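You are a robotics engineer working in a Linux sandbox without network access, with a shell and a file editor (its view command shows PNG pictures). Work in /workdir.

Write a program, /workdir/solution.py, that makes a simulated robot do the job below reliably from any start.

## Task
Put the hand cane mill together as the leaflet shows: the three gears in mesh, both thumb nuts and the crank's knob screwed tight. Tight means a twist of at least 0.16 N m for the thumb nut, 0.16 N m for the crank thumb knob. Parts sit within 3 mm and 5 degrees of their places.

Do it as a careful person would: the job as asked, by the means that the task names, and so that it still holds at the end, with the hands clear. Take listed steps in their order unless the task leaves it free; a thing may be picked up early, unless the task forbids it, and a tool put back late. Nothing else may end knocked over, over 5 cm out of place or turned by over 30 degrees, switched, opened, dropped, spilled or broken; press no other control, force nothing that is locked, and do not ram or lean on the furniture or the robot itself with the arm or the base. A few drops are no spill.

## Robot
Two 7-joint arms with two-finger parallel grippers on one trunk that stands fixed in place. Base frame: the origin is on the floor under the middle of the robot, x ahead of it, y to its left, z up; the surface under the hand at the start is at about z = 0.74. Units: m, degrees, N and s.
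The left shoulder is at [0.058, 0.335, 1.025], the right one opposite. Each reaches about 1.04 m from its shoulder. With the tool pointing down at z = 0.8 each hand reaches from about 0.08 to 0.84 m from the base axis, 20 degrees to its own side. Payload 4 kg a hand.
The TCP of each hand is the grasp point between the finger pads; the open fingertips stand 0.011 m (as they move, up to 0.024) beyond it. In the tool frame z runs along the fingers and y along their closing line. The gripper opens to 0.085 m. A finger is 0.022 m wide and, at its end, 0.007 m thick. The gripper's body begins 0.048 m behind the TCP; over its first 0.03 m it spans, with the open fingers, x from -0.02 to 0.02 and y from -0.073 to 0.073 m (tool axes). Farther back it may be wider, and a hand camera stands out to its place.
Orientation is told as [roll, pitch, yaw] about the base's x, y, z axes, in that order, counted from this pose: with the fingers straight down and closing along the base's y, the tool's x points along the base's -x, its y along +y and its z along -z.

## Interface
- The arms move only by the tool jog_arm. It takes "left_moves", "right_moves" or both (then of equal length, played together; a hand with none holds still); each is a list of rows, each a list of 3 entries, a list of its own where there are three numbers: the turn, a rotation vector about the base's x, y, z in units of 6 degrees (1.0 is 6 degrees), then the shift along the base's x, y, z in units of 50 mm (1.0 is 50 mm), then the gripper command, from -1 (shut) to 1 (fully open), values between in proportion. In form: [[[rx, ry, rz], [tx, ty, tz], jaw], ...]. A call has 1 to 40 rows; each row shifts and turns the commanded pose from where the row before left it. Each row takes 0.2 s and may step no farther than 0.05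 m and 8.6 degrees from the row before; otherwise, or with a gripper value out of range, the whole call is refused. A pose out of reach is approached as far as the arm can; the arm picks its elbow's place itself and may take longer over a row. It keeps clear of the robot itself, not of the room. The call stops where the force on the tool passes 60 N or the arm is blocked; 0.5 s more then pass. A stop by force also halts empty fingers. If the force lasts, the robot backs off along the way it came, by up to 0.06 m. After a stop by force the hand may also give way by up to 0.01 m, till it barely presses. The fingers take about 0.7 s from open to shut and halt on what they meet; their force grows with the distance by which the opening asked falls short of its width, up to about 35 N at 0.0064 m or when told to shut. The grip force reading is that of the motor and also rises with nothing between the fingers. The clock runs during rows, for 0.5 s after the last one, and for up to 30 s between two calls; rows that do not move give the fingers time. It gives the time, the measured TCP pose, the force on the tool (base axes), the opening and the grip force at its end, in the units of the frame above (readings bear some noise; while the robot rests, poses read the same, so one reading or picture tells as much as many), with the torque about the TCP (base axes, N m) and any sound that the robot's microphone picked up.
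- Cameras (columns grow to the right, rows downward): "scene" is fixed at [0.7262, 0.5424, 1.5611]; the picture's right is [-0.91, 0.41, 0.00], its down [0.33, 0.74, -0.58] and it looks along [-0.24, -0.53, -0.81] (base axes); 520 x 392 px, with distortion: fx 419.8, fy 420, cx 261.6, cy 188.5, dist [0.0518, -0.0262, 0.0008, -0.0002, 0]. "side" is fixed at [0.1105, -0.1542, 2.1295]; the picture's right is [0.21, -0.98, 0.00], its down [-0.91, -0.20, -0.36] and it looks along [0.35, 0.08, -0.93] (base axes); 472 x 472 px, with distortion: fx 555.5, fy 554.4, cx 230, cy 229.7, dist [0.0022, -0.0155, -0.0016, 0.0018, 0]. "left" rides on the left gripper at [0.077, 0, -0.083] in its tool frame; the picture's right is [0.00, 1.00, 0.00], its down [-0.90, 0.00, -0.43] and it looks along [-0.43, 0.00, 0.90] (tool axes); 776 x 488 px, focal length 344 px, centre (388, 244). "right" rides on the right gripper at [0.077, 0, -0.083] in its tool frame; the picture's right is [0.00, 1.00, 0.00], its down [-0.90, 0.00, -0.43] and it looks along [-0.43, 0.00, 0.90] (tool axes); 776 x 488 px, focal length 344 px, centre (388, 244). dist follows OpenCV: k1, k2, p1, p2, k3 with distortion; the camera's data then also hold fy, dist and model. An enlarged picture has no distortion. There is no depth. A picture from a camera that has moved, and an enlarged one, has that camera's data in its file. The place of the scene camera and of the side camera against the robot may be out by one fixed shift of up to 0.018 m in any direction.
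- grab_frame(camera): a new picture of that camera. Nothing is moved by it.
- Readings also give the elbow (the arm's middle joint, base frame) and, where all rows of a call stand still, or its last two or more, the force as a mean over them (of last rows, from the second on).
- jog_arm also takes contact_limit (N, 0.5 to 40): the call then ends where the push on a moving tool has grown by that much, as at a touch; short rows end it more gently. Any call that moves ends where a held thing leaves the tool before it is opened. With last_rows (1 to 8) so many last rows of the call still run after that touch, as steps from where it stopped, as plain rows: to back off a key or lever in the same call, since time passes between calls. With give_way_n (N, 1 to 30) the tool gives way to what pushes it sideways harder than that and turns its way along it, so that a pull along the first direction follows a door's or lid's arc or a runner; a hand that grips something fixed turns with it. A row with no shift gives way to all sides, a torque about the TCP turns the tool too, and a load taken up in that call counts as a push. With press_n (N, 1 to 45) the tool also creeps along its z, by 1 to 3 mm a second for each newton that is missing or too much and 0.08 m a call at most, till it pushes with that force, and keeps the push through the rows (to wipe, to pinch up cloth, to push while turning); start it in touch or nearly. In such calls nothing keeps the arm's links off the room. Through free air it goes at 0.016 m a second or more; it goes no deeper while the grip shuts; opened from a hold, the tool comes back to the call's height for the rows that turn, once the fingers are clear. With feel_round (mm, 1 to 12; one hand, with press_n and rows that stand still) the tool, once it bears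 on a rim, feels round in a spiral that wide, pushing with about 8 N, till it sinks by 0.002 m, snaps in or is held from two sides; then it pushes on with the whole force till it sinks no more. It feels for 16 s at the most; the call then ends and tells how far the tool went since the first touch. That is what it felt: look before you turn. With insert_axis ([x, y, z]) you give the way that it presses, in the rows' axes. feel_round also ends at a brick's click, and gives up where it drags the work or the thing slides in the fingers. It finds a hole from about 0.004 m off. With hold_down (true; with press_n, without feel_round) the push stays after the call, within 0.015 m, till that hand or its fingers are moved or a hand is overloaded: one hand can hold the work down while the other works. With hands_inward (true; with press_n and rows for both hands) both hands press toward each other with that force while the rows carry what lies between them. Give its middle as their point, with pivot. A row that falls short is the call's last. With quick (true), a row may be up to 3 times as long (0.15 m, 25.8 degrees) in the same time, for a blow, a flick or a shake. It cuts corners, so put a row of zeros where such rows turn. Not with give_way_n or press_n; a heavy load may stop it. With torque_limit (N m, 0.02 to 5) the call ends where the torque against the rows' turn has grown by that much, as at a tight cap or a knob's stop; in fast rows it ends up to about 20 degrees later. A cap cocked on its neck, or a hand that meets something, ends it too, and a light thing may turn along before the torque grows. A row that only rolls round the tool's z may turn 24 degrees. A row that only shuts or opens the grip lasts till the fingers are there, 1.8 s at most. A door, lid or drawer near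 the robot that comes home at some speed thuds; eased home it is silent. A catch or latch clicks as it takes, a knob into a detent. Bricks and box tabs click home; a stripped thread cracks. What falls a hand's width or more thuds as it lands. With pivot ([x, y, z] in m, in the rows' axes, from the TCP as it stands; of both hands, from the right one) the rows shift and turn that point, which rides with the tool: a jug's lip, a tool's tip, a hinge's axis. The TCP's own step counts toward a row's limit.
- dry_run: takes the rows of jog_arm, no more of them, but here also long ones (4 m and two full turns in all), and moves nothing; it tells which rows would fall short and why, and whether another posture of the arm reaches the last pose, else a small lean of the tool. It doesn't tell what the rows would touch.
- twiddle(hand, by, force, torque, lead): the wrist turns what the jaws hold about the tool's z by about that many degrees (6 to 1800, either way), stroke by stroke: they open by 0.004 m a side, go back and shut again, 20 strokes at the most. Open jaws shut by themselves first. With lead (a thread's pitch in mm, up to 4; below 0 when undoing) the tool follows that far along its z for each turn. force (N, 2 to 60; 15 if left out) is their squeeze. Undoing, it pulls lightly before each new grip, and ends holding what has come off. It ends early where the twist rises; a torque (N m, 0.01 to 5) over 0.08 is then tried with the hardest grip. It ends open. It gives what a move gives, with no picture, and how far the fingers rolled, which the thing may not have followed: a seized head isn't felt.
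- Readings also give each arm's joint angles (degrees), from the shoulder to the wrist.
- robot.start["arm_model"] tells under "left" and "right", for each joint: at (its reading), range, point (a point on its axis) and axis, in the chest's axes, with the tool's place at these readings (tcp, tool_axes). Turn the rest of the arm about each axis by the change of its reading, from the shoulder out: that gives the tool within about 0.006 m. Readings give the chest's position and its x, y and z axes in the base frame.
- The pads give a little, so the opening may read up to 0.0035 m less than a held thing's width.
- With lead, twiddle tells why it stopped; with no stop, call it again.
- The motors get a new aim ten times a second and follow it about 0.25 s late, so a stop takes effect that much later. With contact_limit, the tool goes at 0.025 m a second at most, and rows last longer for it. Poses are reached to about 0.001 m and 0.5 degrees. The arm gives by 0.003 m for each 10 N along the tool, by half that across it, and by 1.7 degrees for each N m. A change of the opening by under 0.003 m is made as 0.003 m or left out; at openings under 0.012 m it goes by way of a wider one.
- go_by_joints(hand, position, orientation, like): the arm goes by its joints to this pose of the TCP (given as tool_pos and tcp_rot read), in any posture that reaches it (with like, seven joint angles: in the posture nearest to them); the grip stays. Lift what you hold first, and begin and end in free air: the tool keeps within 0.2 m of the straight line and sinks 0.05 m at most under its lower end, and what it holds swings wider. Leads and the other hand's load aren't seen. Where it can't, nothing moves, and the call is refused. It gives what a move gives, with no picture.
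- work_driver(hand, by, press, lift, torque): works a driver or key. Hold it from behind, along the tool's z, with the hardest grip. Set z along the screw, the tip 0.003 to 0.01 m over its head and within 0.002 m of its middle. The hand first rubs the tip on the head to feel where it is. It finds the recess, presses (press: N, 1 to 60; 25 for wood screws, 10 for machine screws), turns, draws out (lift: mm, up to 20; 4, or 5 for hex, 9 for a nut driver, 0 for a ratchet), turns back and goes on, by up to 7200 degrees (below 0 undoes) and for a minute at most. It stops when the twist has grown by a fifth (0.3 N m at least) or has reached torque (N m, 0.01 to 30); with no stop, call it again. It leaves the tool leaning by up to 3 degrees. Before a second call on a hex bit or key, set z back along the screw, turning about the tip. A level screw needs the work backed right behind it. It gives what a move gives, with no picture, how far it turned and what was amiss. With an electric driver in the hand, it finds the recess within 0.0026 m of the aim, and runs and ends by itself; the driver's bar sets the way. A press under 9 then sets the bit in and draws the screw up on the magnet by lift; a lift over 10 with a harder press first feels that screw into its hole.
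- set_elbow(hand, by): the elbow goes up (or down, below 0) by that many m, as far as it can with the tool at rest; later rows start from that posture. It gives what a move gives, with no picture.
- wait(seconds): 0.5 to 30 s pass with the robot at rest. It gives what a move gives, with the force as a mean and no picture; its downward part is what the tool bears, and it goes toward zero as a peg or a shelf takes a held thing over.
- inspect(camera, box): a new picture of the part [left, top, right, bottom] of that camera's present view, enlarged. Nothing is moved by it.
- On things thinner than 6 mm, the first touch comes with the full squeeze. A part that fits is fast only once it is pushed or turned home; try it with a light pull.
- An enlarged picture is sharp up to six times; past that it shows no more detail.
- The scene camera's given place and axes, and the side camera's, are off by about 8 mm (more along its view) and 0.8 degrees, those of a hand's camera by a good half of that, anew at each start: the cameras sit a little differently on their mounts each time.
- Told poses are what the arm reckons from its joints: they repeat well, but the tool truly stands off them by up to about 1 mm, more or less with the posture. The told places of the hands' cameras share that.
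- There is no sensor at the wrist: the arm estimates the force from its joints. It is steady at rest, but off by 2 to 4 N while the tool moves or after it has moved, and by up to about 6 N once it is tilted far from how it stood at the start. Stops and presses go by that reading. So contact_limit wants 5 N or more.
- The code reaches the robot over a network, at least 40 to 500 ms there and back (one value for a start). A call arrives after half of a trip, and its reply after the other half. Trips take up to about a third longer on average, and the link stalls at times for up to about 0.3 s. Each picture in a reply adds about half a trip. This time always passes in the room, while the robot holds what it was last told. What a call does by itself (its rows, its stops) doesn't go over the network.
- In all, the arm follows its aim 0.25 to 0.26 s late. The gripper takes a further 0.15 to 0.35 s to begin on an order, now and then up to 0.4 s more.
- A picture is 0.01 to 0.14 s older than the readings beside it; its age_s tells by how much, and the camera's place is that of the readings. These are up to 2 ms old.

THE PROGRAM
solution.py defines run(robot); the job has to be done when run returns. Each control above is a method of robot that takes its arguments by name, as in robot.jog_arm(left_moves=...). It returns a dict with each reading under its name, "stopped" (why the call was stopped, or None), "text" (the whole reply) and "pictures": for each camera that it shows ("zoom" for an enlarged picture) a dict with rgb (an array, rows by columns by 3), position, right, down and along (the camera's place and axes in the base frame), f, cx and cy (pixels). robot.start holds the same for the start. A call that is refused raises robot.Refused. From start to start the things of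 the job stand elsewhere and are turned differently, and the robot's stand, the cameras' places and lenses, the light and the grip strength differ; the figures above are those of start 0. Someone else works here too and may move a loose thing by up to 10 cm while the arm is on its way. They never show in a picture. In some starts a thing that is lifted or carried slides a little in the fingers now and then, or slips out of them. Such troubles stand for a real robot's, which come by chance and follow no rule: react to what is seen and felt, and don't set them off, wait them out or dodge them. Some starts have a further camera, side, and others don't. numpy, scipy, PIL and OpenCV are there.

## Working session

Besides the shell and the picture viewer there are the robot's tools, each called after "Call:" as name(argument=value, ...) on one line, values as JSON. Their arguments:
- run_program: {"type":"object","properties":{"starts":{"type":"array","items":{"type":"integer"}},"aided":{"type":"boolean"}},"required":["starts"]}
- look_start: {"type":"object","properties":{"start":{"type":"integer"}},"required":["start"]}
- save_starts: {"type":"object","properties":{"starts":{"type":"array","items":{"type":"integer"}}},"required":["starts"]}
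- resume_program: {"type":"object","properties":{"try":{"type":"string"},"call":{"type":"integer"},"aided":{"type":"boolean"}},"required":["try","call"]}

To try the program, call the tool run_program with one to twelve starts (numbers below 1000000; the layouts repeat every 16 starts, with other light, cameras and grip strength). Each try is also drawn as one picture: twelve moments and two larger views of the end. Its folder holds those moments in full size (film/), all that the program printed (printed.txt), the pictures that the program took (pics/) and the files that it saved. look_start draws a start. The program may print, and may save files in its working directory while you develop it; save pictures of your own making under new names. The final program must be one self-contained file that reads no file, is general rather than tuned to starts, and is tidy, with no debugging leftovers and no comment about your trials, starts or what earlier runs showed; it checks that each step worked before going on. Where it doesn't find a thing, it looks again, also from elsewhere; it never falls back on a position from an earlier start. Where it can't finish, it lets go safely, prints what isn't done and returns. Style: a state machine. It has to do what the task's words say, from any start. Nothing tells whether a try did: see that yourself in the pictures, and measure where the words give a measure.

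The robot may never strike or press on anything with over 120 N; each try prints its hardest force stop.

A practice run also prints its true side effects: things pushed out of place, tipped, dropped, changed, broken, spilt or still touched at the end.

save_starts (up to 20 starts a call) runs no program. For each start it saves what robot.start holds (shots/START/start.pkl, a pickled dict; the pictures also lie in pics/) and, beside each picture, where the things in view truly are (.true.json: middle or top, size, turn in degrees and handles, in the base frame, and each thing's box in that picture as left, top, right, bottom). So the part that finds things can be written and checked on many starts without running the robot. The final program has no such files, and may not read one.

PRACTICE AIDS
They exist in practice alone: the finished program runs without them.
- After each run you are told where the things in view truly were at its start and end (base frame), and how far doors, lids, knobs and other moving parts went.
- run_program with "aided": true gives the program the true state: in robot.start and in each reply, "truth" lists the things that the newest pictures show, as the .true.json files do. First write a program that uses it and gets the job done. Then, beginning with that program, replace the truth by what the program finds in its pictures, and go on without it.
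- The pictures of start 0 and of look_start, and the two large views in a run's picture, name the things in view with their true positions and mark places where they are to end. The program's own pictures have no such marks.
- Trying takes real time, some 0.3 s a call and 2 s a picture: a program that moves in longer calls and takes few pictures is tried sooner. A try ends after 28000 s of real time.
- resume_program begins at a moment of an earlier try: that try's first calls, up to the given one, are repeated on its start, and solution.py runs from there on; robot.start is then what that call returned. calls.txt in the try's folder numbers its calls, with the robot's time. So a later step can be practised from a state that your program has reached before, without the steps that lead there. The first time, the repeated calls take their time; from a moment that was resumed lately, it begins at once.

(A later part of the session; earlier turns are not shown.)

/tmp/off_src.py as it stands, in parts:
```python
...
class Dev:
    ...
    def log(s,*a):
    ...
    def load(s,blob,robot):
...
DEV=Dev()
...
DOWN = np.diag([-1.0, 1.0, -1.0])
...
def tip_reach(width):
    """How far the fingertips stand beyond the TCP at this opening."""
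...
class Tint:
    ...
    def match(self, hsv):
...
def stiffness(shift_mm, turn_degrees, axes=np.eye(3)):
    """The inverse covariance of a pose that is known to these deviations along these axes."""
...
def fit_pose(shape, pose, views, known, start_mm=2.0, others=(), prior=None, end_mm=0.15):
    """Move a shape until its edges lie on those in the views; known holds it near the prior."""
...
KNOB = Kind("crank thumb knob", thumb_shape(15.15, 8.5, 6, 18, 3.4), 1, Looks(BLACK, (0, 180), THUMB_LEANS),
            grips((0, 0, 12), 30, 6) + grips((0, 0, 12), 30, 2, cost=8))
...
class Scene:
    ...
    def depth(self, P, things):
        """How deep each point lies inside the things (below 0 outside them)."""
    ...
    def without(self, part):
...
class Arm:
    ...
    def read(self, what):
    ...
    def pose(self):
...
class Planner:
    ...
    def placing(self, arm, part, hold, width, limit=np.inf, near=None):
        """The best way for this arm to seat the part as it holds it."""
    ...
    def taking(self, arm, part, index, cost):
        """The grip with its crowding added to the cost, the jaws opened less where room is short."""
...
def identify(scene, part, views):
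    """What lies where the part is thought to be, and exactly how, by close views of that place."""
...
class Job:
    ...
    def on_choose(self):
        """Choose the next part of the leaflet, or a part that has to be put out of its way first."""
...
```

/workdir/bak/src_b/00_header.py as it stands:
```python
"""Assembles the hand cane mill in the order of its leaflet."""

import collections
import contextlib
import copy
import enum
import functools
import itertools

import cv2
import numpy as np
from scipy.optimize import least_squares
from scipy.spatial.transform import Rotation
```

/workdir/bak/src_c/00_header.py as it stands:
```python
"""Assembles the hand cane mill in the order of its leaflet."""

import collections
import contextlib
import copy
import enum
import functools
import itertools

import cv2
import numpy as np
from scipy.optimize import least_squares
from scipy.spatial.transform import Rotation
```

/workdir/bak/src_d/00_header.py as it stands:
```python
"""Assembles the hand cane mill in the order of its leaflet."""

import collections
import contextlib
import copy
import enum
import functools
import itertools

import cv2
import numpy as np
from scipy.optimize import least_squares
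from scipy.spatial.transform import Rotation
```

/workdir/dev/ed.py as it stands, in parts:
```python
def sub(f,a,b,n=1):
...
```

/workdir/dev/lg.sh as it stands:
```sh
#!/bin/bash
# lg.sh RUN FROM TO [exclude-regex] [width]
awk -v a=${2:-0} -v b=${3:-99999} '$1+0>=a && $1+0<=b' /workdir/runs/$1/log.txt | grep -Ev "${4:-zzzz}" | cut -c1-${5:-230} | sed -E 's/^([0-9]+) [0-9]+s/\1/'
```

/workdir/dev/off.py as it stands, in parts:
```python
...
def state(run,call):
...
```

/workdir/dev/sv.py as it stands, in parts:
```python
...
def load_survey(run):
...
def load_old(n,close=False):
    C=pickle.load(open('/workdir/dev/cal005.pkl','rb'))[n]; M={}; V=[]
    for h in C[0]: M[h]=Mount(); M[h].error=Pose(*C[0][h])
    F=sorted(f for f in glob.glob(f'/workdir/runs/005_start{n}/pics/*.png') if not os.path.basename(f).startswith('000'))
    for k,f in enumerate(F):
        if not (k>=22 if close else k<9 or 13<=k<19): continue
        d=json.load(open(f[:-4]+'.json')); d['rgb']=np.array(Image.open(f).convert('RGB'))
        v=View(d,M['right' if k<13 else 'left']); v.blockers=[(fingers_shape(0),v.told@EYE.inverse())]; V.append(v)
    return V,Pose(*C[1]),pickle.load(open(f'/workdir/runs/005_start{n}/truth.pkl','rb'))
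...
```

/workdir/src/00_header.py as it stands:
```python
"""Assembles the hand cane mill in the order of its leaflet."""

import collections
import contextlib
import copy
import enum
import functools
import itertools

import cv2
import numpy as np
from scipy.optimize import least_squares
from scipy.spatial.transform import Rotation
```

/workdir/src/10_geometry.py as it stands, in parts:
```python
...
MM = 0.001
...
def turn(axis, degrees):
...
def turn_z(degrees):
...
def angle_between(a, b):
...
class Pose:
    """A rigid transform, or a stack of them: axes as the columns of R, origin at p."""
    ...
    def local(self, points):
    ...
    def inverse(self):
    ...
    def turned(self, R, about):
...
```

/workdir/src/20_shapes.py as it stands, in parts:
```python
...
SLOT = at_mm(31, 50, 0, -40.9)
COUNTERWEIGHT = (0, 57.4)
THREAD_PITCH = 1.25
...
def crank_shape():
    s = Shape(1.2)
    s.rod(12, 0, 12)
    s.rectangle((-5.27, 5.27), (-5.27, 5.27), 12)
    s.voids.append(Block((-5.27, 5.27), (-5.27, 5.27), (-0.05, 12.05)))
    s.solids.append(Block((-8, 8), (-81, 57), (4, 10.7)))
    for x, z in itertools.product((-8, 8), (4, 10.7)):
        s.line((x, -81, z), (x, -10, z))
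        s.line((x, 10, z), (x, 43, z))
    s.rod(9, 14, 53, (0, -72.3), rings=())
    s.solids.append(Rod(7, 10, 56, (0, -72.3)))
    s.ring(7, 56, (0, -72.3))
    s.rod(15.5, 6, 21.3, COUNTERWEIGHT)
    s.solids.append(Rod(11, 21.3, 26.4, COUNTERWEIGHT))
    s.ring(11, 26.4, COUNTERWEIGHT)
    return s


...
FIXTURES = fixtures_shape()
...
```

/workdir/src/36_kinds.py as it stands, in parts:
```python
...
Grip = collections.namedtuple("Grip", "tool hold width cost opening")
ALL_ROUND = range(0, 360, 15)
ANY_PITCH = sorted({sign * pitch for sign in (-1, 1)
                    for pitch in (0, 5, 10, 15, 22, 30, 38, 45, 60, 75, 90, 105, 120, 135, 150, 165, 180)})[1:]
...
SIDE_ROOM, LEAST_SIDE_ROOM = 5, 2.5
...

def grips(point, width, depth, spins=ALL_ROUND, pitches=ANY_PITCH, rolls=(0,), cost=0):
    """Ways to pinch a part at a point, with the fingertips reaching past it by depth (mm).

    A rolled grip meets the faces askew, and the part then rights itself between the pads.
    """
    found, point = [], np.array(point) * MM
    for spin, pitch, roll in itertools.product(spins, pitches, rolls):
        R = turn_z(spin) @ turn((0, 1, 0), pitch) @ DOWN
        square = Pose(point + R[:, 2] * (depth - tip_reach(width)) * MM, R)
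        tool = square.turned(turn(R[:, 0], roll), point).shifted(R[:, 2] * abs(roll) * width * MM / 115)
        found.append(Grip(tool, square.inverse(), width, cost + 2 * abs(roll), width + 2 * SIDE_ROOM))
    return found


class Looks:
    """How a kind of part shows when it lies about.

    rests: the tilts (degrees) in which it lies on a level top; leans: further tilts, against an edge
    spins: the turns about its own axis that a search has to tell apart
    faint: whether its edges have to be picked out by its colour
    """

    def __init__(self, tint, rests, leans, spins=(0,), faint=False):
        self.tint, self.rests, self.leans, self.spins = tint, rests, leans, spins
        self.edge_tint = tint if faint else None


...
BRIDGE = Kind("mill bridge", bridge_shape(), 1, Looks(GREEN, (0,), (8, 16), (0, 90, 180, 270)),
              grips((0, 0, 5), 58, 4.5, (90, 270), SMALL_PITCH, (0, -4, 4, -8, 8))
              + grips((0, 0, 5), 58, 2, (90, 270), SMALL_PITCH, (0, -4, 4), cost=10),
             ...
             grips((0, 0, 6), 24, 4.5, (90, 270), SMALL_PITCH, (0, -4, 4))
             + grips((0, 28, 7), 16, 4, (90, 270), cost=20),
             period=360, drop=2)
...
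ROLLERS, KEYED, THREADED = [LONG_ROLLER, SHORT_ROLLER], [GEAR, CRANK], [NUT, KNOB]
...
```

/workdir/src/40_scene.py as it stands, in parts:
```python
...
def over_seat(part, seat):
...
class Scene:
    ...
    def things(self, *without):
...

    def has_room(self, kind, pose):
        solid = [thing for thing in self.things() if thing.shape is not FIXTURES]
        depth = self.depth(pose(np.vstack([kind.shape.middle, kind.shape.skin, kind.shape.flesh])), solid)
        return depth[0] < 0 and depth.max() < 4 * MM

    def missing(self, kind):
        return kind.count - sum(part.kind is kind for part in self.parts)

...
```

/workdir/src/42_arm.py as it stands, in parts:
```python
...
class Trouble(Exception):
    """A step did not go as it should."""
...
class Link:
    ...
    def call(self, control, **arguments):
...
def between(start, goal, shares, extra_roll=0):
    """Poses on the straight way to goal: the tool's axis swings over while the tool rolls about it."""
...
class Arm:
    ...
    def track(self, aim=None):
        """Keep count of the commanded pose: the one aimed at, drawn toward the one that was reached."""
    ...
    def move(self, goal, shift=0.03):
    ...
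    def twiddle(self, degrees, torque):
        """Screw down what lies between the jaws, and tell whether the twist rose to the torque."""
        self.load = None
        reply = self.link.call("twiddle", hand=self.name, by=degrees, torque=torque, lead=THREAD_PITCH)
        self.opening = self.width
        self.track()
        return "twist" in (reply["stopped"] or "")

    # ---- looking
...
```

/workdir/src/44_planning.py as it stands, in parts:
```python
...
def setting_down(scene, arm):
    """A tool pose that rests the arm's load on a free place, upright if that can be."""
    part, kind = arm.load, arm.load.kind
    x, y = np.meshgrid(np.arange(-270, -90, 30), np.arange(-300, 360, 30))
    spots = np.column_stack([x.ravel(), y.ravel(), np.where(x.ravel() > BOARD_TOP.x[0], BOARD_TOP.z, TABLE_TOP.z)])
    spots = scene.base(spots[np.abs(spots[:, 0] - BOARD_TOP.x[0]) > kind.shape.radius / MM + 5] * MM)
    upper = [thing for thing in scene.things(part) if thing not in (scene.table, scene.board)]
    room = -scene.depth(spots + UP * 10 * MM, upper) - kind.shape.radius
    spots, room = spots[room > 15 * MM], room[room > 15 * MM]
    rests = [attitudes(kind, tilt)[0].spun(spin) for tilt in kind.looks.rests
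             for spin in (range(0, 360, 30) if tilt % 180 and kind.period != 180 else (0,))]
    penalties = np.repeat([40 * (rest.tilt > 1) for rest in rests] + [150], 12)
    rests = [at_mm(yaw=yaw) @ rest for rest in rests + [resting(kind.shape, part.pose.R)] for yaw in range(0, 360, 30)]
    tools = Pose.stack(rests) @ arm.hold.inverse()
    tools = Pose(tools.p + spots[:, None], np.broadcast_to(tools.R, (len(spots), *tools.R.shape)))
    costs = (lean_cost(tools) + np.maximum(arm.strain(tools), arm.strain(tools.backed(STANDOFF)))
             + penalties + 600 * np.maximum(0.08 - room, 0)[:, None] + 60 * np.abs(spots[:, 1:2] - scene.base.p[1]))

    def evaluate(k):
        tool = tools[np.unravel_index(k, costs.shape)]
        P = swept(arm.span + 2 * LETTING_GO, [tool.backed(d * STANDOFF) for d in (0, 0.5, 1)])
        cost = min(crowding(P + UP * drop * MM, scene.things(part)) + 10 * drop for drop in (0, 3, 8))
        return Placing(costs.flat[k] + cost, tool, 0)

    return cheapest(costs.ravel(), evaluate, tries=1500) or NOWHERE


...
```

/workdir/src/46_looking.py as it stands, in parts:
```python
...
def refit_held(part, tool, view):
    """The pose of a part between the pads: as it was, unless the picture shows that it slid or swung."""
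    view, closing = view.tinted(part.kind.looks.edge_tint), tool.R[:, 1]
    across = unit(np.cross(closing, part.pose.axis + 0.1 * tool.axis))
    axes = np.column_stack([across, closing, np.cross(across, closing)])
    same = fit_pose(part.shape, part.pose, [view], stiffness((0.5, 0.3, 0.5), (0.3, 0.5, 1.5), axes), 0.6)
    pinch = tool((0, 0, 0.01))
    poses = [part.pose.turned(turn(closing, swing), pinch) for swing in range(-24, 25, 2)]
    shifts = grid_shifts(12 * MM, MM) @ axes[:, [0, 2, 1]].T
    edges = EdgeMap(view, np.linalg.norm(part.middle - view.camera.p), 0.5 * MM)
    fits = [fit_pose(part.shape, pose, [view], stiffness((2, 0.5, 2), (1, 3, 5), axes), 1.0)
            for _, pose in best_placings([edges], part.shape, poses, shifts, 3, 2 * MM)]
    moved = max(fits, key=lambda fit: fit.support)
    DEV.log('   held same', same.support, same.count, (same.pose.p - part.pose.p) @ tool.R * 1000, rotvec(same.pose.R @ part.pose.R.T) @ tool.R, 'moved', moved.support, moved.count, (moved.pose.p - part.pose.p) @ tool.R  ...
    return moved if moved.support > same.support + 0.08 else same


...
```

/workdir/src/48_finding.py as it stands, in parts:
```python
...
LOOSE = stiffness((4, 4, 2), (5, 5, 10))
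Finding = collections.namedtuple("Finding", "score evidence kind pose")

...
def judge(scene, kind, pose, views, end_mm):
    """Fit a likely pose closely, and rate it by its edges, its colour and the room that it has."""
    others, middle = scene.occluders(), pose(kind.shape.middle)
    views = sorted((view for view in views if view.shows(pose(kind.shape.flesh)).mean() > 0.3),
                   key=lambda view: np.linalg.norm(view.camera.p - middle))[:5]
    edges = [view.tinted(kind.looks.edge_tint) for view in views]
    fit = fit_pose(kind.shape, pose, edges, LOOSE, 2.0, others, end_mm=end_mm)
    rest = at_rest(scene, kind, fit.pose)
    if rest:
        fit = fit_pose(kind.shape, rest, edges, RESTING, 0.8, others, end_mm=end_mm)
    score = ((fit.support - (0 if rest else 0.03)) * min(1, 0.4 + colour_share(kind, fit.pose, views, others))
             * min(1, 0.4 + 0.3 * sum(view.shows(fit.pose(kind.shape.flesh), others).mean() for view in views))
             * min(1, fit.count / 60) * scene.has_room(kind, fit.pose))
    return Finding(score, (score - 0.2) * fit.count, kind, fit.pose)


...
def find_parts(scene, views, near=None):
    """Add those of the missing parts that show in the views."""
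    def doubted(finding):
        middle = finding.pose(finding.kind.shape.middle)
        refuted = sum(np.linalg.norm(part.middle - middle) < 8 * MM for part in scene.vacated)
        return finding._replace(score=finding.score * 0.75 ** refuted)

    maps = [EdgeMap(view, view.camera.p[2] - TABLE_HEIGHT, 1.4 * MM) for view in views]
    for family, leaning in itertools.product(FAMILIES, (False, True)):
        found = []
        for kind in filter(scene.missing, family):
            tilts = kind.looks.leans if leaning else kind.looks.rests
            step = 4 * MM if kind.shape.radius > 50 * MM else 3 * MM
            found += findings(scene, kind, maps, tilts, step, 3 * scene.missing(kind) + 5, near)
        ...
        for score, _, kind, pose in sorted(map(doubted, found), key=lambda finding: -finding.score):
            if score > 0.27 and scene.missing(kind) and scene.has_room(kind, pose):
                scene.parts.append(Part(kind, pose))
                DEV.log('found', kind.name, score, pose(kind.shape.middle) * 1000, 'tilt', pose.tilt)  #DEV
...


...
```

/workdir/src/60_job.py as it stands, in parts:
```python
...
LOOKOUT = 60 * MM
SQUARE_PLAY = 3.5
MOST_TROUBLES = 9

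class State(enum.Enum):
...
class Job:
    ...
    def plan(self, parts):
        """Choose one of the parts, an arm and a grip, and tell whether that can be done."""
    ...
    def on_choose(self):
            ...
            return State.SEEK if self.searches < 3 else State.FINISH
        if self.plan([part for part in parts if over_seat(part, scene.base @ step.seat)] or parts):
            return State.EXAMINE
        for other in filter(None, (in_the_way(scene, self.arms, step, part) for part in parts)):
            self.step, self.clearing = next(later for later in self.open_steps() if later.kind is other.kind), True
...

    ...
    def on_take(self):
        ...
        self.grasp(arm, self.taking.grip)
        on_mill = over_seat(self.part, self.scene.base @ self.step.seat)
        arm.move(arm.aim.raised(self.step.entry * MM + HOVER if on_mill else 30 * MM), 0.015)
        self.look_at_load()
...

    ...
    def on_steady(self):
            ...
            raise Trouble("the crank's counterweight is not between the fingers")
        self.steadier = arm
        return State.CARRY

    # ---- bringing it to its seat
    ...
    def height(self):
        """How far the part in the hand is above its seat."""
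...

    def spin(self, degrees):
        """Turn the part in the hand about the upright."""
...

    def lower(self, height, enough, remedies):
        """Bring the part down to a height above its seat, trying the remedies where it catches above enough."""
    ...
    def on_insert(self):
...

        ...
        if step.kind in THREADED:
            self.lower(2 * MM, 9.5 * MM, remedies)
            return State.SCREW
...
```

```bash
cd /workdir && sed -n 240,298p src/10_geometry.py; cat > dev/t43.py <<'E'
from sv import *
job=state('020_start88',857); part=job.part
job=state('020_start88',868); scene=job.scene; part=job.part
print(part.pose.p*1000, part.middle*1000, KNOB.shape.middle*1000, scene.base.p*1000, scene.base.local(part.pose.p)*1000)
sc=scene.without(part)
P=part.pose(np.vstack([KNOB.shape.middle,KNOB.shape.skin,KNOB.shape.flesh]))
print(sc.depth(P,[sc.table]).max()*1000, P[:,2].min()*1000)
E
cd dev; python3 t43.py; ls ../runs/020_start88/exam*.pkl | wc -l; ls ../runs/0{19,20}*/exam*.pkl | wc -l
```

```text
        rays, reach = unit(eye - P), np.linalg.norm(eye - P, axis=1)
        gaps = [void.span(P, rays) for void in self.voids]
        hidden = np.zeros(len(P), bool)
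        for solid in self.solids:
            t0, t1 = solid.span(P, rays)
            t0, t1 = np.maximum(t0, 0), np.minimum(t1, reach)
            if not (t1 - t0 > graze).any():
                continue
            for a, b in gaps:
                t0 = np.where((a <= t0 + 0.1 * MM) & (b > a), np.maximum(t0, b), t0)
                t1 = np.where((b >= t1 - 0.1 * MM) & (b > a), np.minimum(t1, a), t1)
            hidden |= t1 - t0 > graze
        return hidden

    def distance(self, P):
        return np.min([solid.distance(P) for solid in self.solids], axis=0)

    def skin(self):
        return np.vstack([solid.skin(5 * MM) for solid in self.solids])

    def hull(self):
        return np.vstack([solid.skin(60 * MM) for solid in self.solids])

    def middle(self):
        return (self.hull.min(0) + self.hull.max(0)) / 2

    def flesh(self):
        """Some points a little inside, where its colour shows."""
        return self.middle + 0.8 * (self.skin[::1 + len(self.skin) // 60] - self.middle)

    def radius(self):
        return np.linalg.norm(self.hull - self.middle, axis=1).max()


class Assembly(Shape):
    """Shapes that stand fixed to one another, seen as one."""

    def __init__(self, members):
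        super().__init__()
        self.members = members

    def edges(self, eye):
        found = [(pose, *shape.edges(pose.local(eye))) for shape, pose in self.members]
        return (np.vstack([pose(points) for pose, points, _ in found]),
                np.vstack([tangents @ pose.R.T for pose, _, tangents in found]))

    def hides(self, P, eye):
        return np.any([shape.hides(pose.local(P), pose.local(eye)) for shape, pose in self.members], 0)

    def hull(self):
        return np.vstack([pose(shape.hull) for shape, pose in self.members])


[ 418.305 -179.462  735.153] [ 418.282 -179.404  744.152] [0. 0. 9.] [ 627.742 -179.488  768.322] [-209.436    0.497  -33.17 ]
3.227822495147775 735.0943857337719
27
316
```

```bash
cd /workdir && cp -r src bak/src_e0 && cat dev/ed.py && awk 'NR<3' truth_all.txt && cat dev/t41.py dev/t42.py | head -60; python3 - <<'E'
import re
xs=[]
for l in open('truth_all.txt'):
    for m in re.finditer(r'\[([-\d.]+), ([-\d.]+), ([-\d.]+)\]',l): xs.append(tuple(map(float,m.groups())))
print(len(xs), min(x[0] for x in xs) if xs else None)
E
```

```text
def sub(f,a,b,n=1):
    f='/workdir/src/'+f if not f.startswith('/') else f
    t=open(f).read(); assert t.count(a)>=1,(f,a); open(f,'w').write(t.replace(a,b) if n==0 else t.replace(a,b,n))
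def between(f,a,b,new):
    f='/workdir/src/'+f; t=open(f).read(); i=t.index(a); j=t.index(b,i) if b else len(t); open(f,'w').write(t[:i]+new+t[j:])
--- 0 [0.4978, 0.2179, 1.0629] [0.4999, -0.214, 1.0047] [-0.1, -0.1, 0.0] [0.0, 0.0, 0.0] [0.0002, 0.0001, 1.0248] ['scene', 'right', 'left', 'side']
   brass gear [0.413, -0.378, 0.751] [0.054, 0.054, 0.022] -174.0 0 [0.74, 0.762] 
from off import *
import re,time
for run in sys.argv[1:]:
    L=open(f'/workdir/runs/{run}/log.txt').read(); n=int(re.search(r'(?m)^(\d+) \d+s TROUBLE no grip',L).group(1))
    job=state(run,n); t=time.time(); print(run,job.on_choose(),job.clearing,round(time.time()-t),'s')
    g=job.taking.grip; print('    grip at',g.tool((0,0,tip_reach(g.width)*MM))*1000,g.cost)
    if run.endswith('77'):
        job.step=STEPS[6]; print(job.plan(job.scene.loose(LONG_ROLLER)))
exec(open('t40.py').read().split('for run in sys.argv')[0])
for run in sys.argv[1:]:
    L=open(f'/workdir/runs/{run}/log.txt').read(); n=int(re.search(r'(?m)^(\d+) \d+s TROUBLE no grip',L).group(1))
    job=state(run,n); sc=job.scene; step=job.open_steps()[0]
    for part in sc.loose(step.kind) or sc.vacated[-1:]:
        print(run,n,part.kind.name,part.middle*1000,'yaw',part.pose.yaw,'tilt',part.pose.tilt); pl=Planner(sc,step)
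        for a in job.arms:
            b=pl.taking_bounds(a,part); C=collections.Counter(); best=[]
            T=part.pose@part.kind.tools; print('   max spare',np.max(a.posture(T)[0]).round(3),np.max(a.posture(T.backed(STANDOFF))[0]).round(3),'finite',np.isfinite(b).sum(),'placing',np.isfinite(pl.placing_bounds(a)).sum())
            for k in np.flatnonzero(np.isfinite(b)):
                if not part.kind.admits(int(k)): C['not admitted']+=1; continue
                g=part.kind.grips[k]; tool=part.pose@g.tool
                P=np.vstack([swept(g.width+5,[tool.backed(d*STANDOFF) for d in (0,.2,.5,1)]),swept(g.width,[tool.raised(h*MM) for h in (0,15,35)])])
                bl=[(name(sc,t),round(t.distance(P)*1000,1)) for t in sc.things(part) if t.distance(P)<t.margin]
                C[tuple(x for x,_ in bl)]+=1; best.append((min([d for _,d in bl],default=99),g.width,round(b[k]),bl))
            print('  ',a.name,C.most_common(4),sorted(best,reverse=True)[:2])
        ims.append(plan_view(sc,part))
sheet(ims,4)
592 -0.1
```

```bash
cd /workdir
cat > /tmp/e1.py <<'E'
import sys; sys.path.insert(0,'/workdir/dev')
from ed import *
# 1 bridge / crank grips
between('36_kinds.py','def grips(','class Looks','''def grips(point, width, depth, spins=ALL_ROUND, pitches=ANY_PITCH, rolls=(0,), cost=0):
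    """Ways to pinch a part at a point, with the fingertips reaching past it by depth (mm).

    A pitch turns the tool about its closing line; a roll has the pads meet the faces askew.
    """
    found, point = [], np.array(point) * MM
    for spin, pitch, roll in itertools.product(spins, pitches, rolls):
        R = turn_z(spin) @ turn((0, 1, 0), pitch) @ DOWN
        tool = Pose(point + R[:, 2] * (depth - tip_reach(width)) * MM, R).turned(turn(R[:, 0], roll), point)
        found.append(Grip(tool, tool.inverse(), width, cost + 2 * abs(roll), width + 2 * SIDE_ROOM))
    return found


''')
sub('36_kinds.py',"SMALL_PITCH, (0, -4, 4, -8, 8))","SMALL_PITCH, (0, -4, 4, -7, 7, -10, 10))")
sub('36_kinds.py',"""             + grips((0, 28, 7), 16, 4, (90, 270), cost=20),""",
"""             + grips((0, 28, 7), 16, 4, (90, 270), cost=20) + grips((0, -35, 7), 16, 4, (90, 270), cost=30)
             + grips((*HANDLE, 40), 18, 9, (0, 180), cost=40),""")
sub('20_shapes.py',"COUNTERWEIGHT = (0, 57.4)","HANDLE, COUNTERWEIGHT = (0, -72.3), (0, 57.4)")
sub('20_shapes.py',"(0, -72.3), rings=()","HANDLE, rings=()")
sub('20_shapes.py',"56, (0, -72.3))","56, HANDLE)",0)
sub('46_looking.py',"""    same = fit_pose(part.shape, part.pose, [view], stiffness((0.5, 0.3, 0.5), (0.3, 0.5, 1.5), axes), 0.6)
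    pinch = tool((0, 0, 0.01))
""","""    pinch, skew = tool((0, 0, 0.01)), angle_between(closing, part.pose.axis) - 90
    righted = [part.pose.turned(turn(across, -share * skew), pinch) for share in (0.5, 1) if 2 < abs(skew) < 15]
    same = max((fit_pose(part.shape, pose, [view], stiffness((0.5, 0.3, 0.5), (0.3, 0.5, 1.5), axes), 0.6)
                for pose in [part.pose, *righted]), key=lambda fit: fit.support)
""")
# 3 set-down spots
sub('44_planning.py',"np.meshgrid(np.arange(-270, -90, 30), np.arange(-300, 360, 30))","np.meshgrid(np.arange(-300, 0, 30), np.arange(-300, 360, 30))")
# 4 sinking
between('40_scene.py','    def has_room','    def missing','''    def overlap(self, kind, pose):
        """How deep a part in this pose would reach into anything else; infinite if its middle is taken."""
        solid = [thing for thing in self.things() if thing.shape is not FIXTURES]
        depth = self.depth(pose(np.vstack([kind.shape.middle, kind.shape.skin, kind.shape.flesh])), solid)
        return depth.max() if depth[0] < 0 else np.inf

''')
sub('48_finding.py',"""    score = ((fit.support - (0 if rest else 0.03)) * min""","""    score = (max(fit.support - (0 if rest else 0.03), 0) * min""")
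sub('48_finding.py',"""* min(1, fit.count / 60) * scene.has_room(kind, fit.pose))""","""* min(1, fit.count / 60) * np.interp(scene.overlap(kind, fit.pose), (MM, MOST_OVERLAP), (1, 0.5), right=0))""")
sub('48_finding.py',"scene.missing(kind) and scene.has_room(kind, pose):","scene.missing(kind) and scene.overlap(kind, pose) < MOST_OVERLAP:")
sub('48_finding.py',"Finding = collections","MOST_OVERLAP = 4 * MM\nFinding = collections")
# on the seat already
sub('60_job.py',"""        if self.plan([part for part in parts if over_seat(part, scene.base @ step.seat)] or parts):
            return State.EXAMINE
""","""        begun = [part for part in parts if over_seat(part, scene.base @ step.seat)]
        if self.plan(begun or parts):
            return State.TAKE if begun else State.EXAMINE
""")
sub('60_job.py',"""        on_mill = over_seat(self.part, self.scene.base @ self.step.seat)
        arm.move(""","""        self.seat = self.scene.base @ self.step.seat
        if self.on_thread():
            return State.STEADY if self.step.kind is KNOB else State.SCREW
        on_mill = over_seat(self.part, self.seat)
        arm.move(""")
sub('60_job.py',"""        self.steadier = arm
        return State.CARRY
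""","""        self.steadier = arm
        return State.SCREW if self.on_thread() else State.CARRY
""")
sub('60_job.py',"""    def spin(self, degrees):""","""    def on_thread(self):
        return self.step.kind in THREADED and over_seat(self.part, self.seat) and self.height() < THREAD_START

    def spin(self, degrees):""")
sub('60_job.py',"self.lower(2 * MM, 9.5 * MM, remedies)","self.lower(2 * MM, THREAD_START, remedies)")
sub('60_job.py',"SQUARE_PLAY = 3.5\n","THREAD_START = 9.5 * MM\nSQUARE_PLAY = 3.5\n")
sub('60_job.py',"on_thread","threaded_on",0)
sub('42_arm.py',"""        reply = self.link.call("twiddle", hand=self.name, by=degrees, torque=torque, lead=THREAD_PITCH)
        self.opening = self.width
        self.track()
        return "twist" in (reply["stopped"] or "")
""","""        stopped = self.link.call("twiddle", hand=self.name, by=degrees, torque=torque, lead=THREAD_PITCH)["stopped"] or ""
        self.opening = self.width
        self.track()
        if "nothing" in stopped:
            raise Trouble(f"turning was stopped: {stopped}")
        return "twist" in stopped
""")
E
python3 /tmp/e1.py && grep -n has_room -r src dev/*.py | head; grep -n "def angle_between" -A4 src/10_geometry.py; grep -n "def turn(" -A4 src/10_geometry.py; grep -n "def turned" -A5 src/10_geometry.py
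python3 - <<'E'
import re
xs=[]
for l in open('/workdir/truth_all.txt'):
    m=re.match(r'\s+([a-z ]+) \[([-\d.]+), ([-\d.]+), ([-\d.]+)\]',l)
    if m: xs.append((float(m[2]),m[1],float(m[3])))
print(sorted(xs)[:8])
E
```

```text
29:def angle_between(a, b):
30-    return np.degrees(np.arccos(np.clip(dot(unit(a), unit(b)), -1, 1)))
31-
32-
33-def shortest_turn(a, b):
12:def turn(axis, degrees):
13-    return Rotation.from_rotvec(unit(axis) * np.radians(degrees)).as_matrix()
14-
15-
16-def turn_z(degrees):
82:    def turned(self, R, about):
83-        return Pose(R @ (self.p - about) + about, R @ self.R)
84-
85-    def spun(self, degrees):
86-        """Turned about its own z."""
87-        return Pose(self.p, self.R @ turn_z(degrees))
[(0.337, 'bronze bush', 0.132), (0.34, 'brass gear', -0.429), (0.357, 'bronze bush', 0.081), (0.361, 'bronze bush', 0.166), (0.366, 'bronze bush', 0.095), (0.369, 'bronze bush', 0.107), (0.373, 'brass gear', -0.545), (0.374, 'thumb nut', -0.068)]
```

View /workdir/start0/pics/000_side.png

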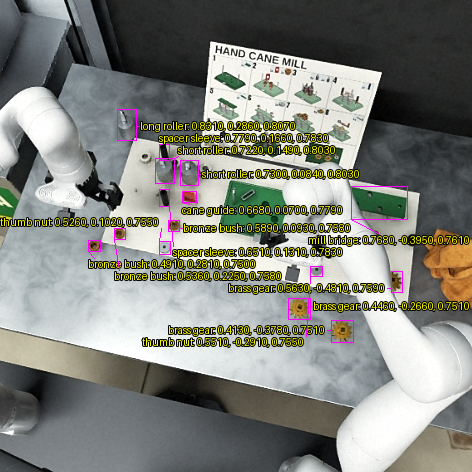

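```bash
cd /workdir && cat start0/pics/000_side.json | head -c 900; ls shots | head -30
```

```text
{"position": [0.1105, -0.1542, 2.1295], "right": [0.2115, -0.9774, 0.0], "down": [-0.9128, -0.1975, -0.3576], "along": [0.3495, 0.0756, -0.9339], "f": 555.5, "cx": 230.0, "cy": 229.7, "fy": 554.4, "dist": [0.0022, -0.0155, -0.0016, 0.0018, 0], "model": "radial", "age_s": 0.083}0
1
10
11
12
13
14
15
16
2
3
32
4
5
6
7
8
9
```

```bash
cd /workdir && python3 - <<'E'
import numpy as np,json
d=json.load(open('start0/pics/000_side.json'))
for u,v in ((5,328),(170,372),(335,414)):
    r=np.array(d['right'])*(u-d['cx'])/d['f']+np.array(d['down'])*(v-d['cy'])/d['f']+np.array(d['along'])
    p=np.array(d['position']); print(p+r*(0.74-p[2])/r[2])
E
grep -h " calib right" runs/0{19,20}*/log.txt | sed -E 's/.*base \[([^]]*)\].*/\1/' | sort | uniq | awk '{print}' | head -30
```

```text
[0.25305751 0.4540841  0.74      ]
[0.23627624 0.02272438 0.74      ]
[ 0.22487001 -0.38479138  0.74      ]
627.72 -130.18 769.44
627.74 -179.40 770.00
627.74 -179.49 768.32
627.81 -178.28 769.57
627.90 -180.32 769.76
627.95 -129.87 769.59
627.96 -279.99 769.81
627.97 -179.12 769.02
628.01 -179.65 769.72
628.02 -179.32 769.26
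628.06 -180.19 768.85
628.24 -180.40 769.18
628.35 -180.97 768.86
628.47 -180.70 768.71
628.54 -180.08 768.49
677.99 -80.03 769.39
678.02 -129.66 769.29
678.11 -180.16 769.06
678.14 -129.26 769.53
678.14 -180.32 769.97
727.78 -129.91 769.90
730.20 -130.22 769.75
```

```bash
cd /workdir/dev && cat > t44.py <<'E'
from sv import *
import re
DEV.log=lambda *a:None
for run in sys.argv[1:]:
    L=open(f'/workdir/runs/{run}/log.txt').read().split('\n'); ent=None; out=[]
    for l in L:
        m=re.match(r'(\d+) \d+s == EXAMINE',l)
        if m: ent=int(m[1])
        m=re.match(r'(\d+) \d+s examined ([a-z ]+) ([-\d.]+) \[(.*)\] tilt ([\d.]+)',l)
        if m:
            job=state(run,ent); part=job.part
            if part is None: continue
            V,b,T=load_survey(f'{run}/exam{int(m[1]):04d}.pkl')
            f=identify(job.scene,part,V); d=(f.pose(f.kind.shape.middle)-part.middle)*1000
            old=np.array(m[4].split(),float)
            if abs(f.pose.tilt-float(m[5]))>3 or np.linalg.norm(d-old)>1 or abs(f.score-float(m[3]))>.06 or f.kind.name!=m[2]:
                print(run,m[1],m[2],'old',m[3],old,m[5],'new',f.kind.name,round(f.score,2),d.round(1),round(f.pose.tilt,1),flush=True)
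            out.append(1)
    print(run,len(out),flush=True)
E
ls ../runs | grep -E '^0(19|20)' | tr '\n' ' '; (timeout 570 python3 t44.py $(ls ../runs | grep -E '^020') > /tmp/t44a.txt 2>&1 &  timeout 570 python3 t44.py $(ls ../runs | grep -E '^019') > /tmp/t44b.txt 2>&1; wait); cat /tmp/t44a.txt /tmp/t44b.txt
```

```text
019_start65 019_start67 019_start69 019_start70 019_start71 019_start73 019_start74 019_start75 019_start76 019_start77 019_start78 020_start81 020_start82 020_start83 020_start84 020_start85 020_start88 020_start90 020_start92 020_start93 020_start94 020_start95 020_start81 10
020_start82 17
020_start83 19
020_start84 17
020_start85 19
020_start88 868 crank thumb knob old 0.68 [ 0.02  0.24 -4.42] 0.39 new crank thumb knob 0.58 [-0.   0.3  1.5] 179.9
020_start88 1032 crank thumb knob old 0.13 [-1.44 -8.14 -4.57] 93.28 new crank thumb knob 0.07 [ 0.2 -4.  -4.1] 75.7
020_start88 27
020_start90 18
020_start92 17
020_start93 19
020_start94 22
020_start95 18
019_start65 5
019_start67 5
019_start69 5
019_start70 17
019_start71 22
019_start73 20
019_start74 8
019_start75 18
019_start76 1
019_start77 7
019_start78 5
```

```bash
cd /workdir/dev && cat > t41.py <<'E'
from off import *
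import re,time
for run in sys.argv[1:]:
    L=open(f'/workdir/runs/{run}/log.txt').read(); n=int(re.search(r'(?m)^(\d+) \d+s TROUBLE no grip',L).group(1))
    job=state(run,n); job.scene.parts.append(job.scene.vacated.pop()); t=time.time(); print(run,n,job.on_choose(),job.clearing,round(time.time()-t),'s')
    g=job.taking.grip; print('    grip at',g.tool((0,0,tip_reach(g.width)*MM))*1000,g.cost,'axis',g.tool.axis)
    pl=job.planner.placing(job.arm,job.part,g.hold,g.width); print('   placing',pl.cost,pl.tool and pl.tool.axis)
E
python3 t41.py 020_start81 020_start83; cd ..; dev/lg.sh 020_start81 415 430 | cut -c1-150; dev/lg.sh 020_start83 675 690 | cut -c1-150
```

```text
423 0s plan mill bridge right cost 68.86 width 58 68 lean 7.07 at [820.64 -395.93 759.47] tilt 0.07
020_start81 423 State.EXAMINE False 1 s
    grip at [ 0.548 -0.     0.534] 14 axis [ 0.122 -0.    -0.993]
   placing 20.659753712174595 [ 0.122  0.001 -0.993]
682 0s plan mill crank right cost 32.67 width 16 26 lean 0.27 at [591.97 -271.56 776.31] tilt 0.27
020_start83 682 State.EXAMINE False 0 s
    grip at [  0. -35.   3.] 30 axis [ 0.  0. -1.]
   placing 2.0280849911080114 [ 0.  0. -1.]
415    held same 0.65 106 [0.00 0.02 0.31] [0.05 0.07 -0.03] moved 0.65 106 [0.01 0.02 0.31] [-0.01 0.08 0.12]
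415 == AIM spacer sleeve cpu 152
416 mill 0.49 [-0.10 1.54 -0.34]
418    held same 0.66 102 [-0.07 -0.18 0.03] [0.11 0.06 -0.05] moved 0.66 102 [-0.07 -0.18 0.03] [0.12 0.06 -0.06]
418 == INSERT spacer sleeve cpu 152
420 down False left -1.45 xy [-0.33 0.15] force [-1.50 0.60 3.30]
420 == RELEASE spacer sleeve cpu 152
422 == CHECK spacer sleeve cpu 152
423 sitting 0.78 78 [-0.14 -0.42 -0.15] yaw 16.79 higher 0.82 [-0.47 -0.08 8.75]
423 == CHOOSE  cpu 152
423 TROUBLE no grip is found for the mill bridge
423 == RECOVER mill bridge cpu 153
425 == SEEK mill bridge cpu 153
430 parked left [-43.40 24.00 -32.00 82.90 12.70 76.60 -9.20]
676 down False left 12.64 xy [0.02 0.39] force [-0.70 1.10 -2.10]
679 down False left -1.56 xy [0.32 -0.09] force [-0.40 0.50 0.30]
679 == RELEASE brass gear cpu 168
681 == CHECK brass gear cpu 168
682 sitting 0.74 566 [0.30 -0.77 -1.40] yaw 5.92 higher 0.73 [0.44 -0.69 -1.06]
682 == CHOOSE  cpu 169
682 TROUBLE no grip is found for the mill crank
682 == RECOVER mill crank cpu 170
684 == SEEK mill crank cpu 170
```

```bash
cd /workdir && python3 dev/build.py resume 020_start81 422
```

```text
2768 lines 139089 bytes
```

Call:
resume_program(try="020_start81", call=422, aided=true)

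```text
start 81: the program ran to its end; ended at 1779 s after 501 calls; force stops 0; side effects: none; picture: runs/021_start81/film.png
truly, at the start (base frame, m): bronze bush middle [0.626, 0.191, 0.758], turned 8.0 degrees; long roller middle [0.888, 0.269, 0.807], turned 136.0 degrees; brass gear middle [0.433, -0.316, 0.751], turned 162.0 degrees; bronze bush middle [0.542, 0.147, 0.75], turned -164.0 degrees; short roller middle [0.722, 0.138, 0.803], turned -106.0 degrees; brass gear middle [0.605, -0.369, 0.759], turned 55.0 degrees; bronze bush middle [0.521, -0.091, 0.75], turned -15.0 degrees; short roller middle [0.84, 0.012, 0.803], turned 94.0 degrees; brass gear middle [0.676, -0.516, 0.759], turned 7.0 degrees; cane guide middle [0.718, 0.07, 0.779], turned -90.0 degrees; mill bridge middle [0.818, -0.395, 0.761], turned -90.0 degrees; spacer sleeve middle [0.738, 0.262, 0.783], turned -73.0 degrees; spacer sleeve middle [0.696, 0.248, 0.783], turned -4.0 degrees; mill crank middle [0.707, -0.329, 0.776], turned -77.0 degrees; thumb nut middle [0.445, -0.24, 0.747], turned 63.0 degrees; thumb nut middle [0.547, 0.001, 0.749], turned -172.0 degrees
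truly, at the end (base frame, m): bronze bush middle [0.712, -0.097, 0.768], turned -15.0 degrees; long roller middle [0.748, -0.129, 0.829], turned 93.0 degrees; brass gear middle [0.711, -0.159, 0.863], turned -175.0 degrees; bronze bush middle [0.711, -0.16, 0.768], turned 176.0 degrees; short roller middle [0.711, -0.159, 0.817], turned -172.0 degrees; brass gear middle [0.712, -0.097, 0.863], turned 26.0 degrees; bronze bush middle [0.748, -0.129, 0.768], turned 93.0 degrees; short roller middle [0.711, -0.097, 0.817], turned 27.0 degrees; brass gear middle [0.747, -0.128, 0.863], turned 0.0 degrees; cane guide middle [0.76, -0.079, 0.801], turned -40.0 degrees; mill bridge middle [0.729, -0.129, 0.845], turned -90.0 degrees; spacer sleeve middle [0.73, -0.047, 0.805], turned -74.0 degrees; spacer sleeve middle [0.729, -0.211, 0.805], turned 2.0 degrees; mill crank middle [0.748, -0.133, 0.902], turned -89.0 degrees; thumb nut middle [0.729, -0.211, 0.857], turned -76.0 degrees; thumb nut middle [0.729, -0.047, 0.857], turned -126.0 degrees
not done: the crank thumb knob is not fitted
```

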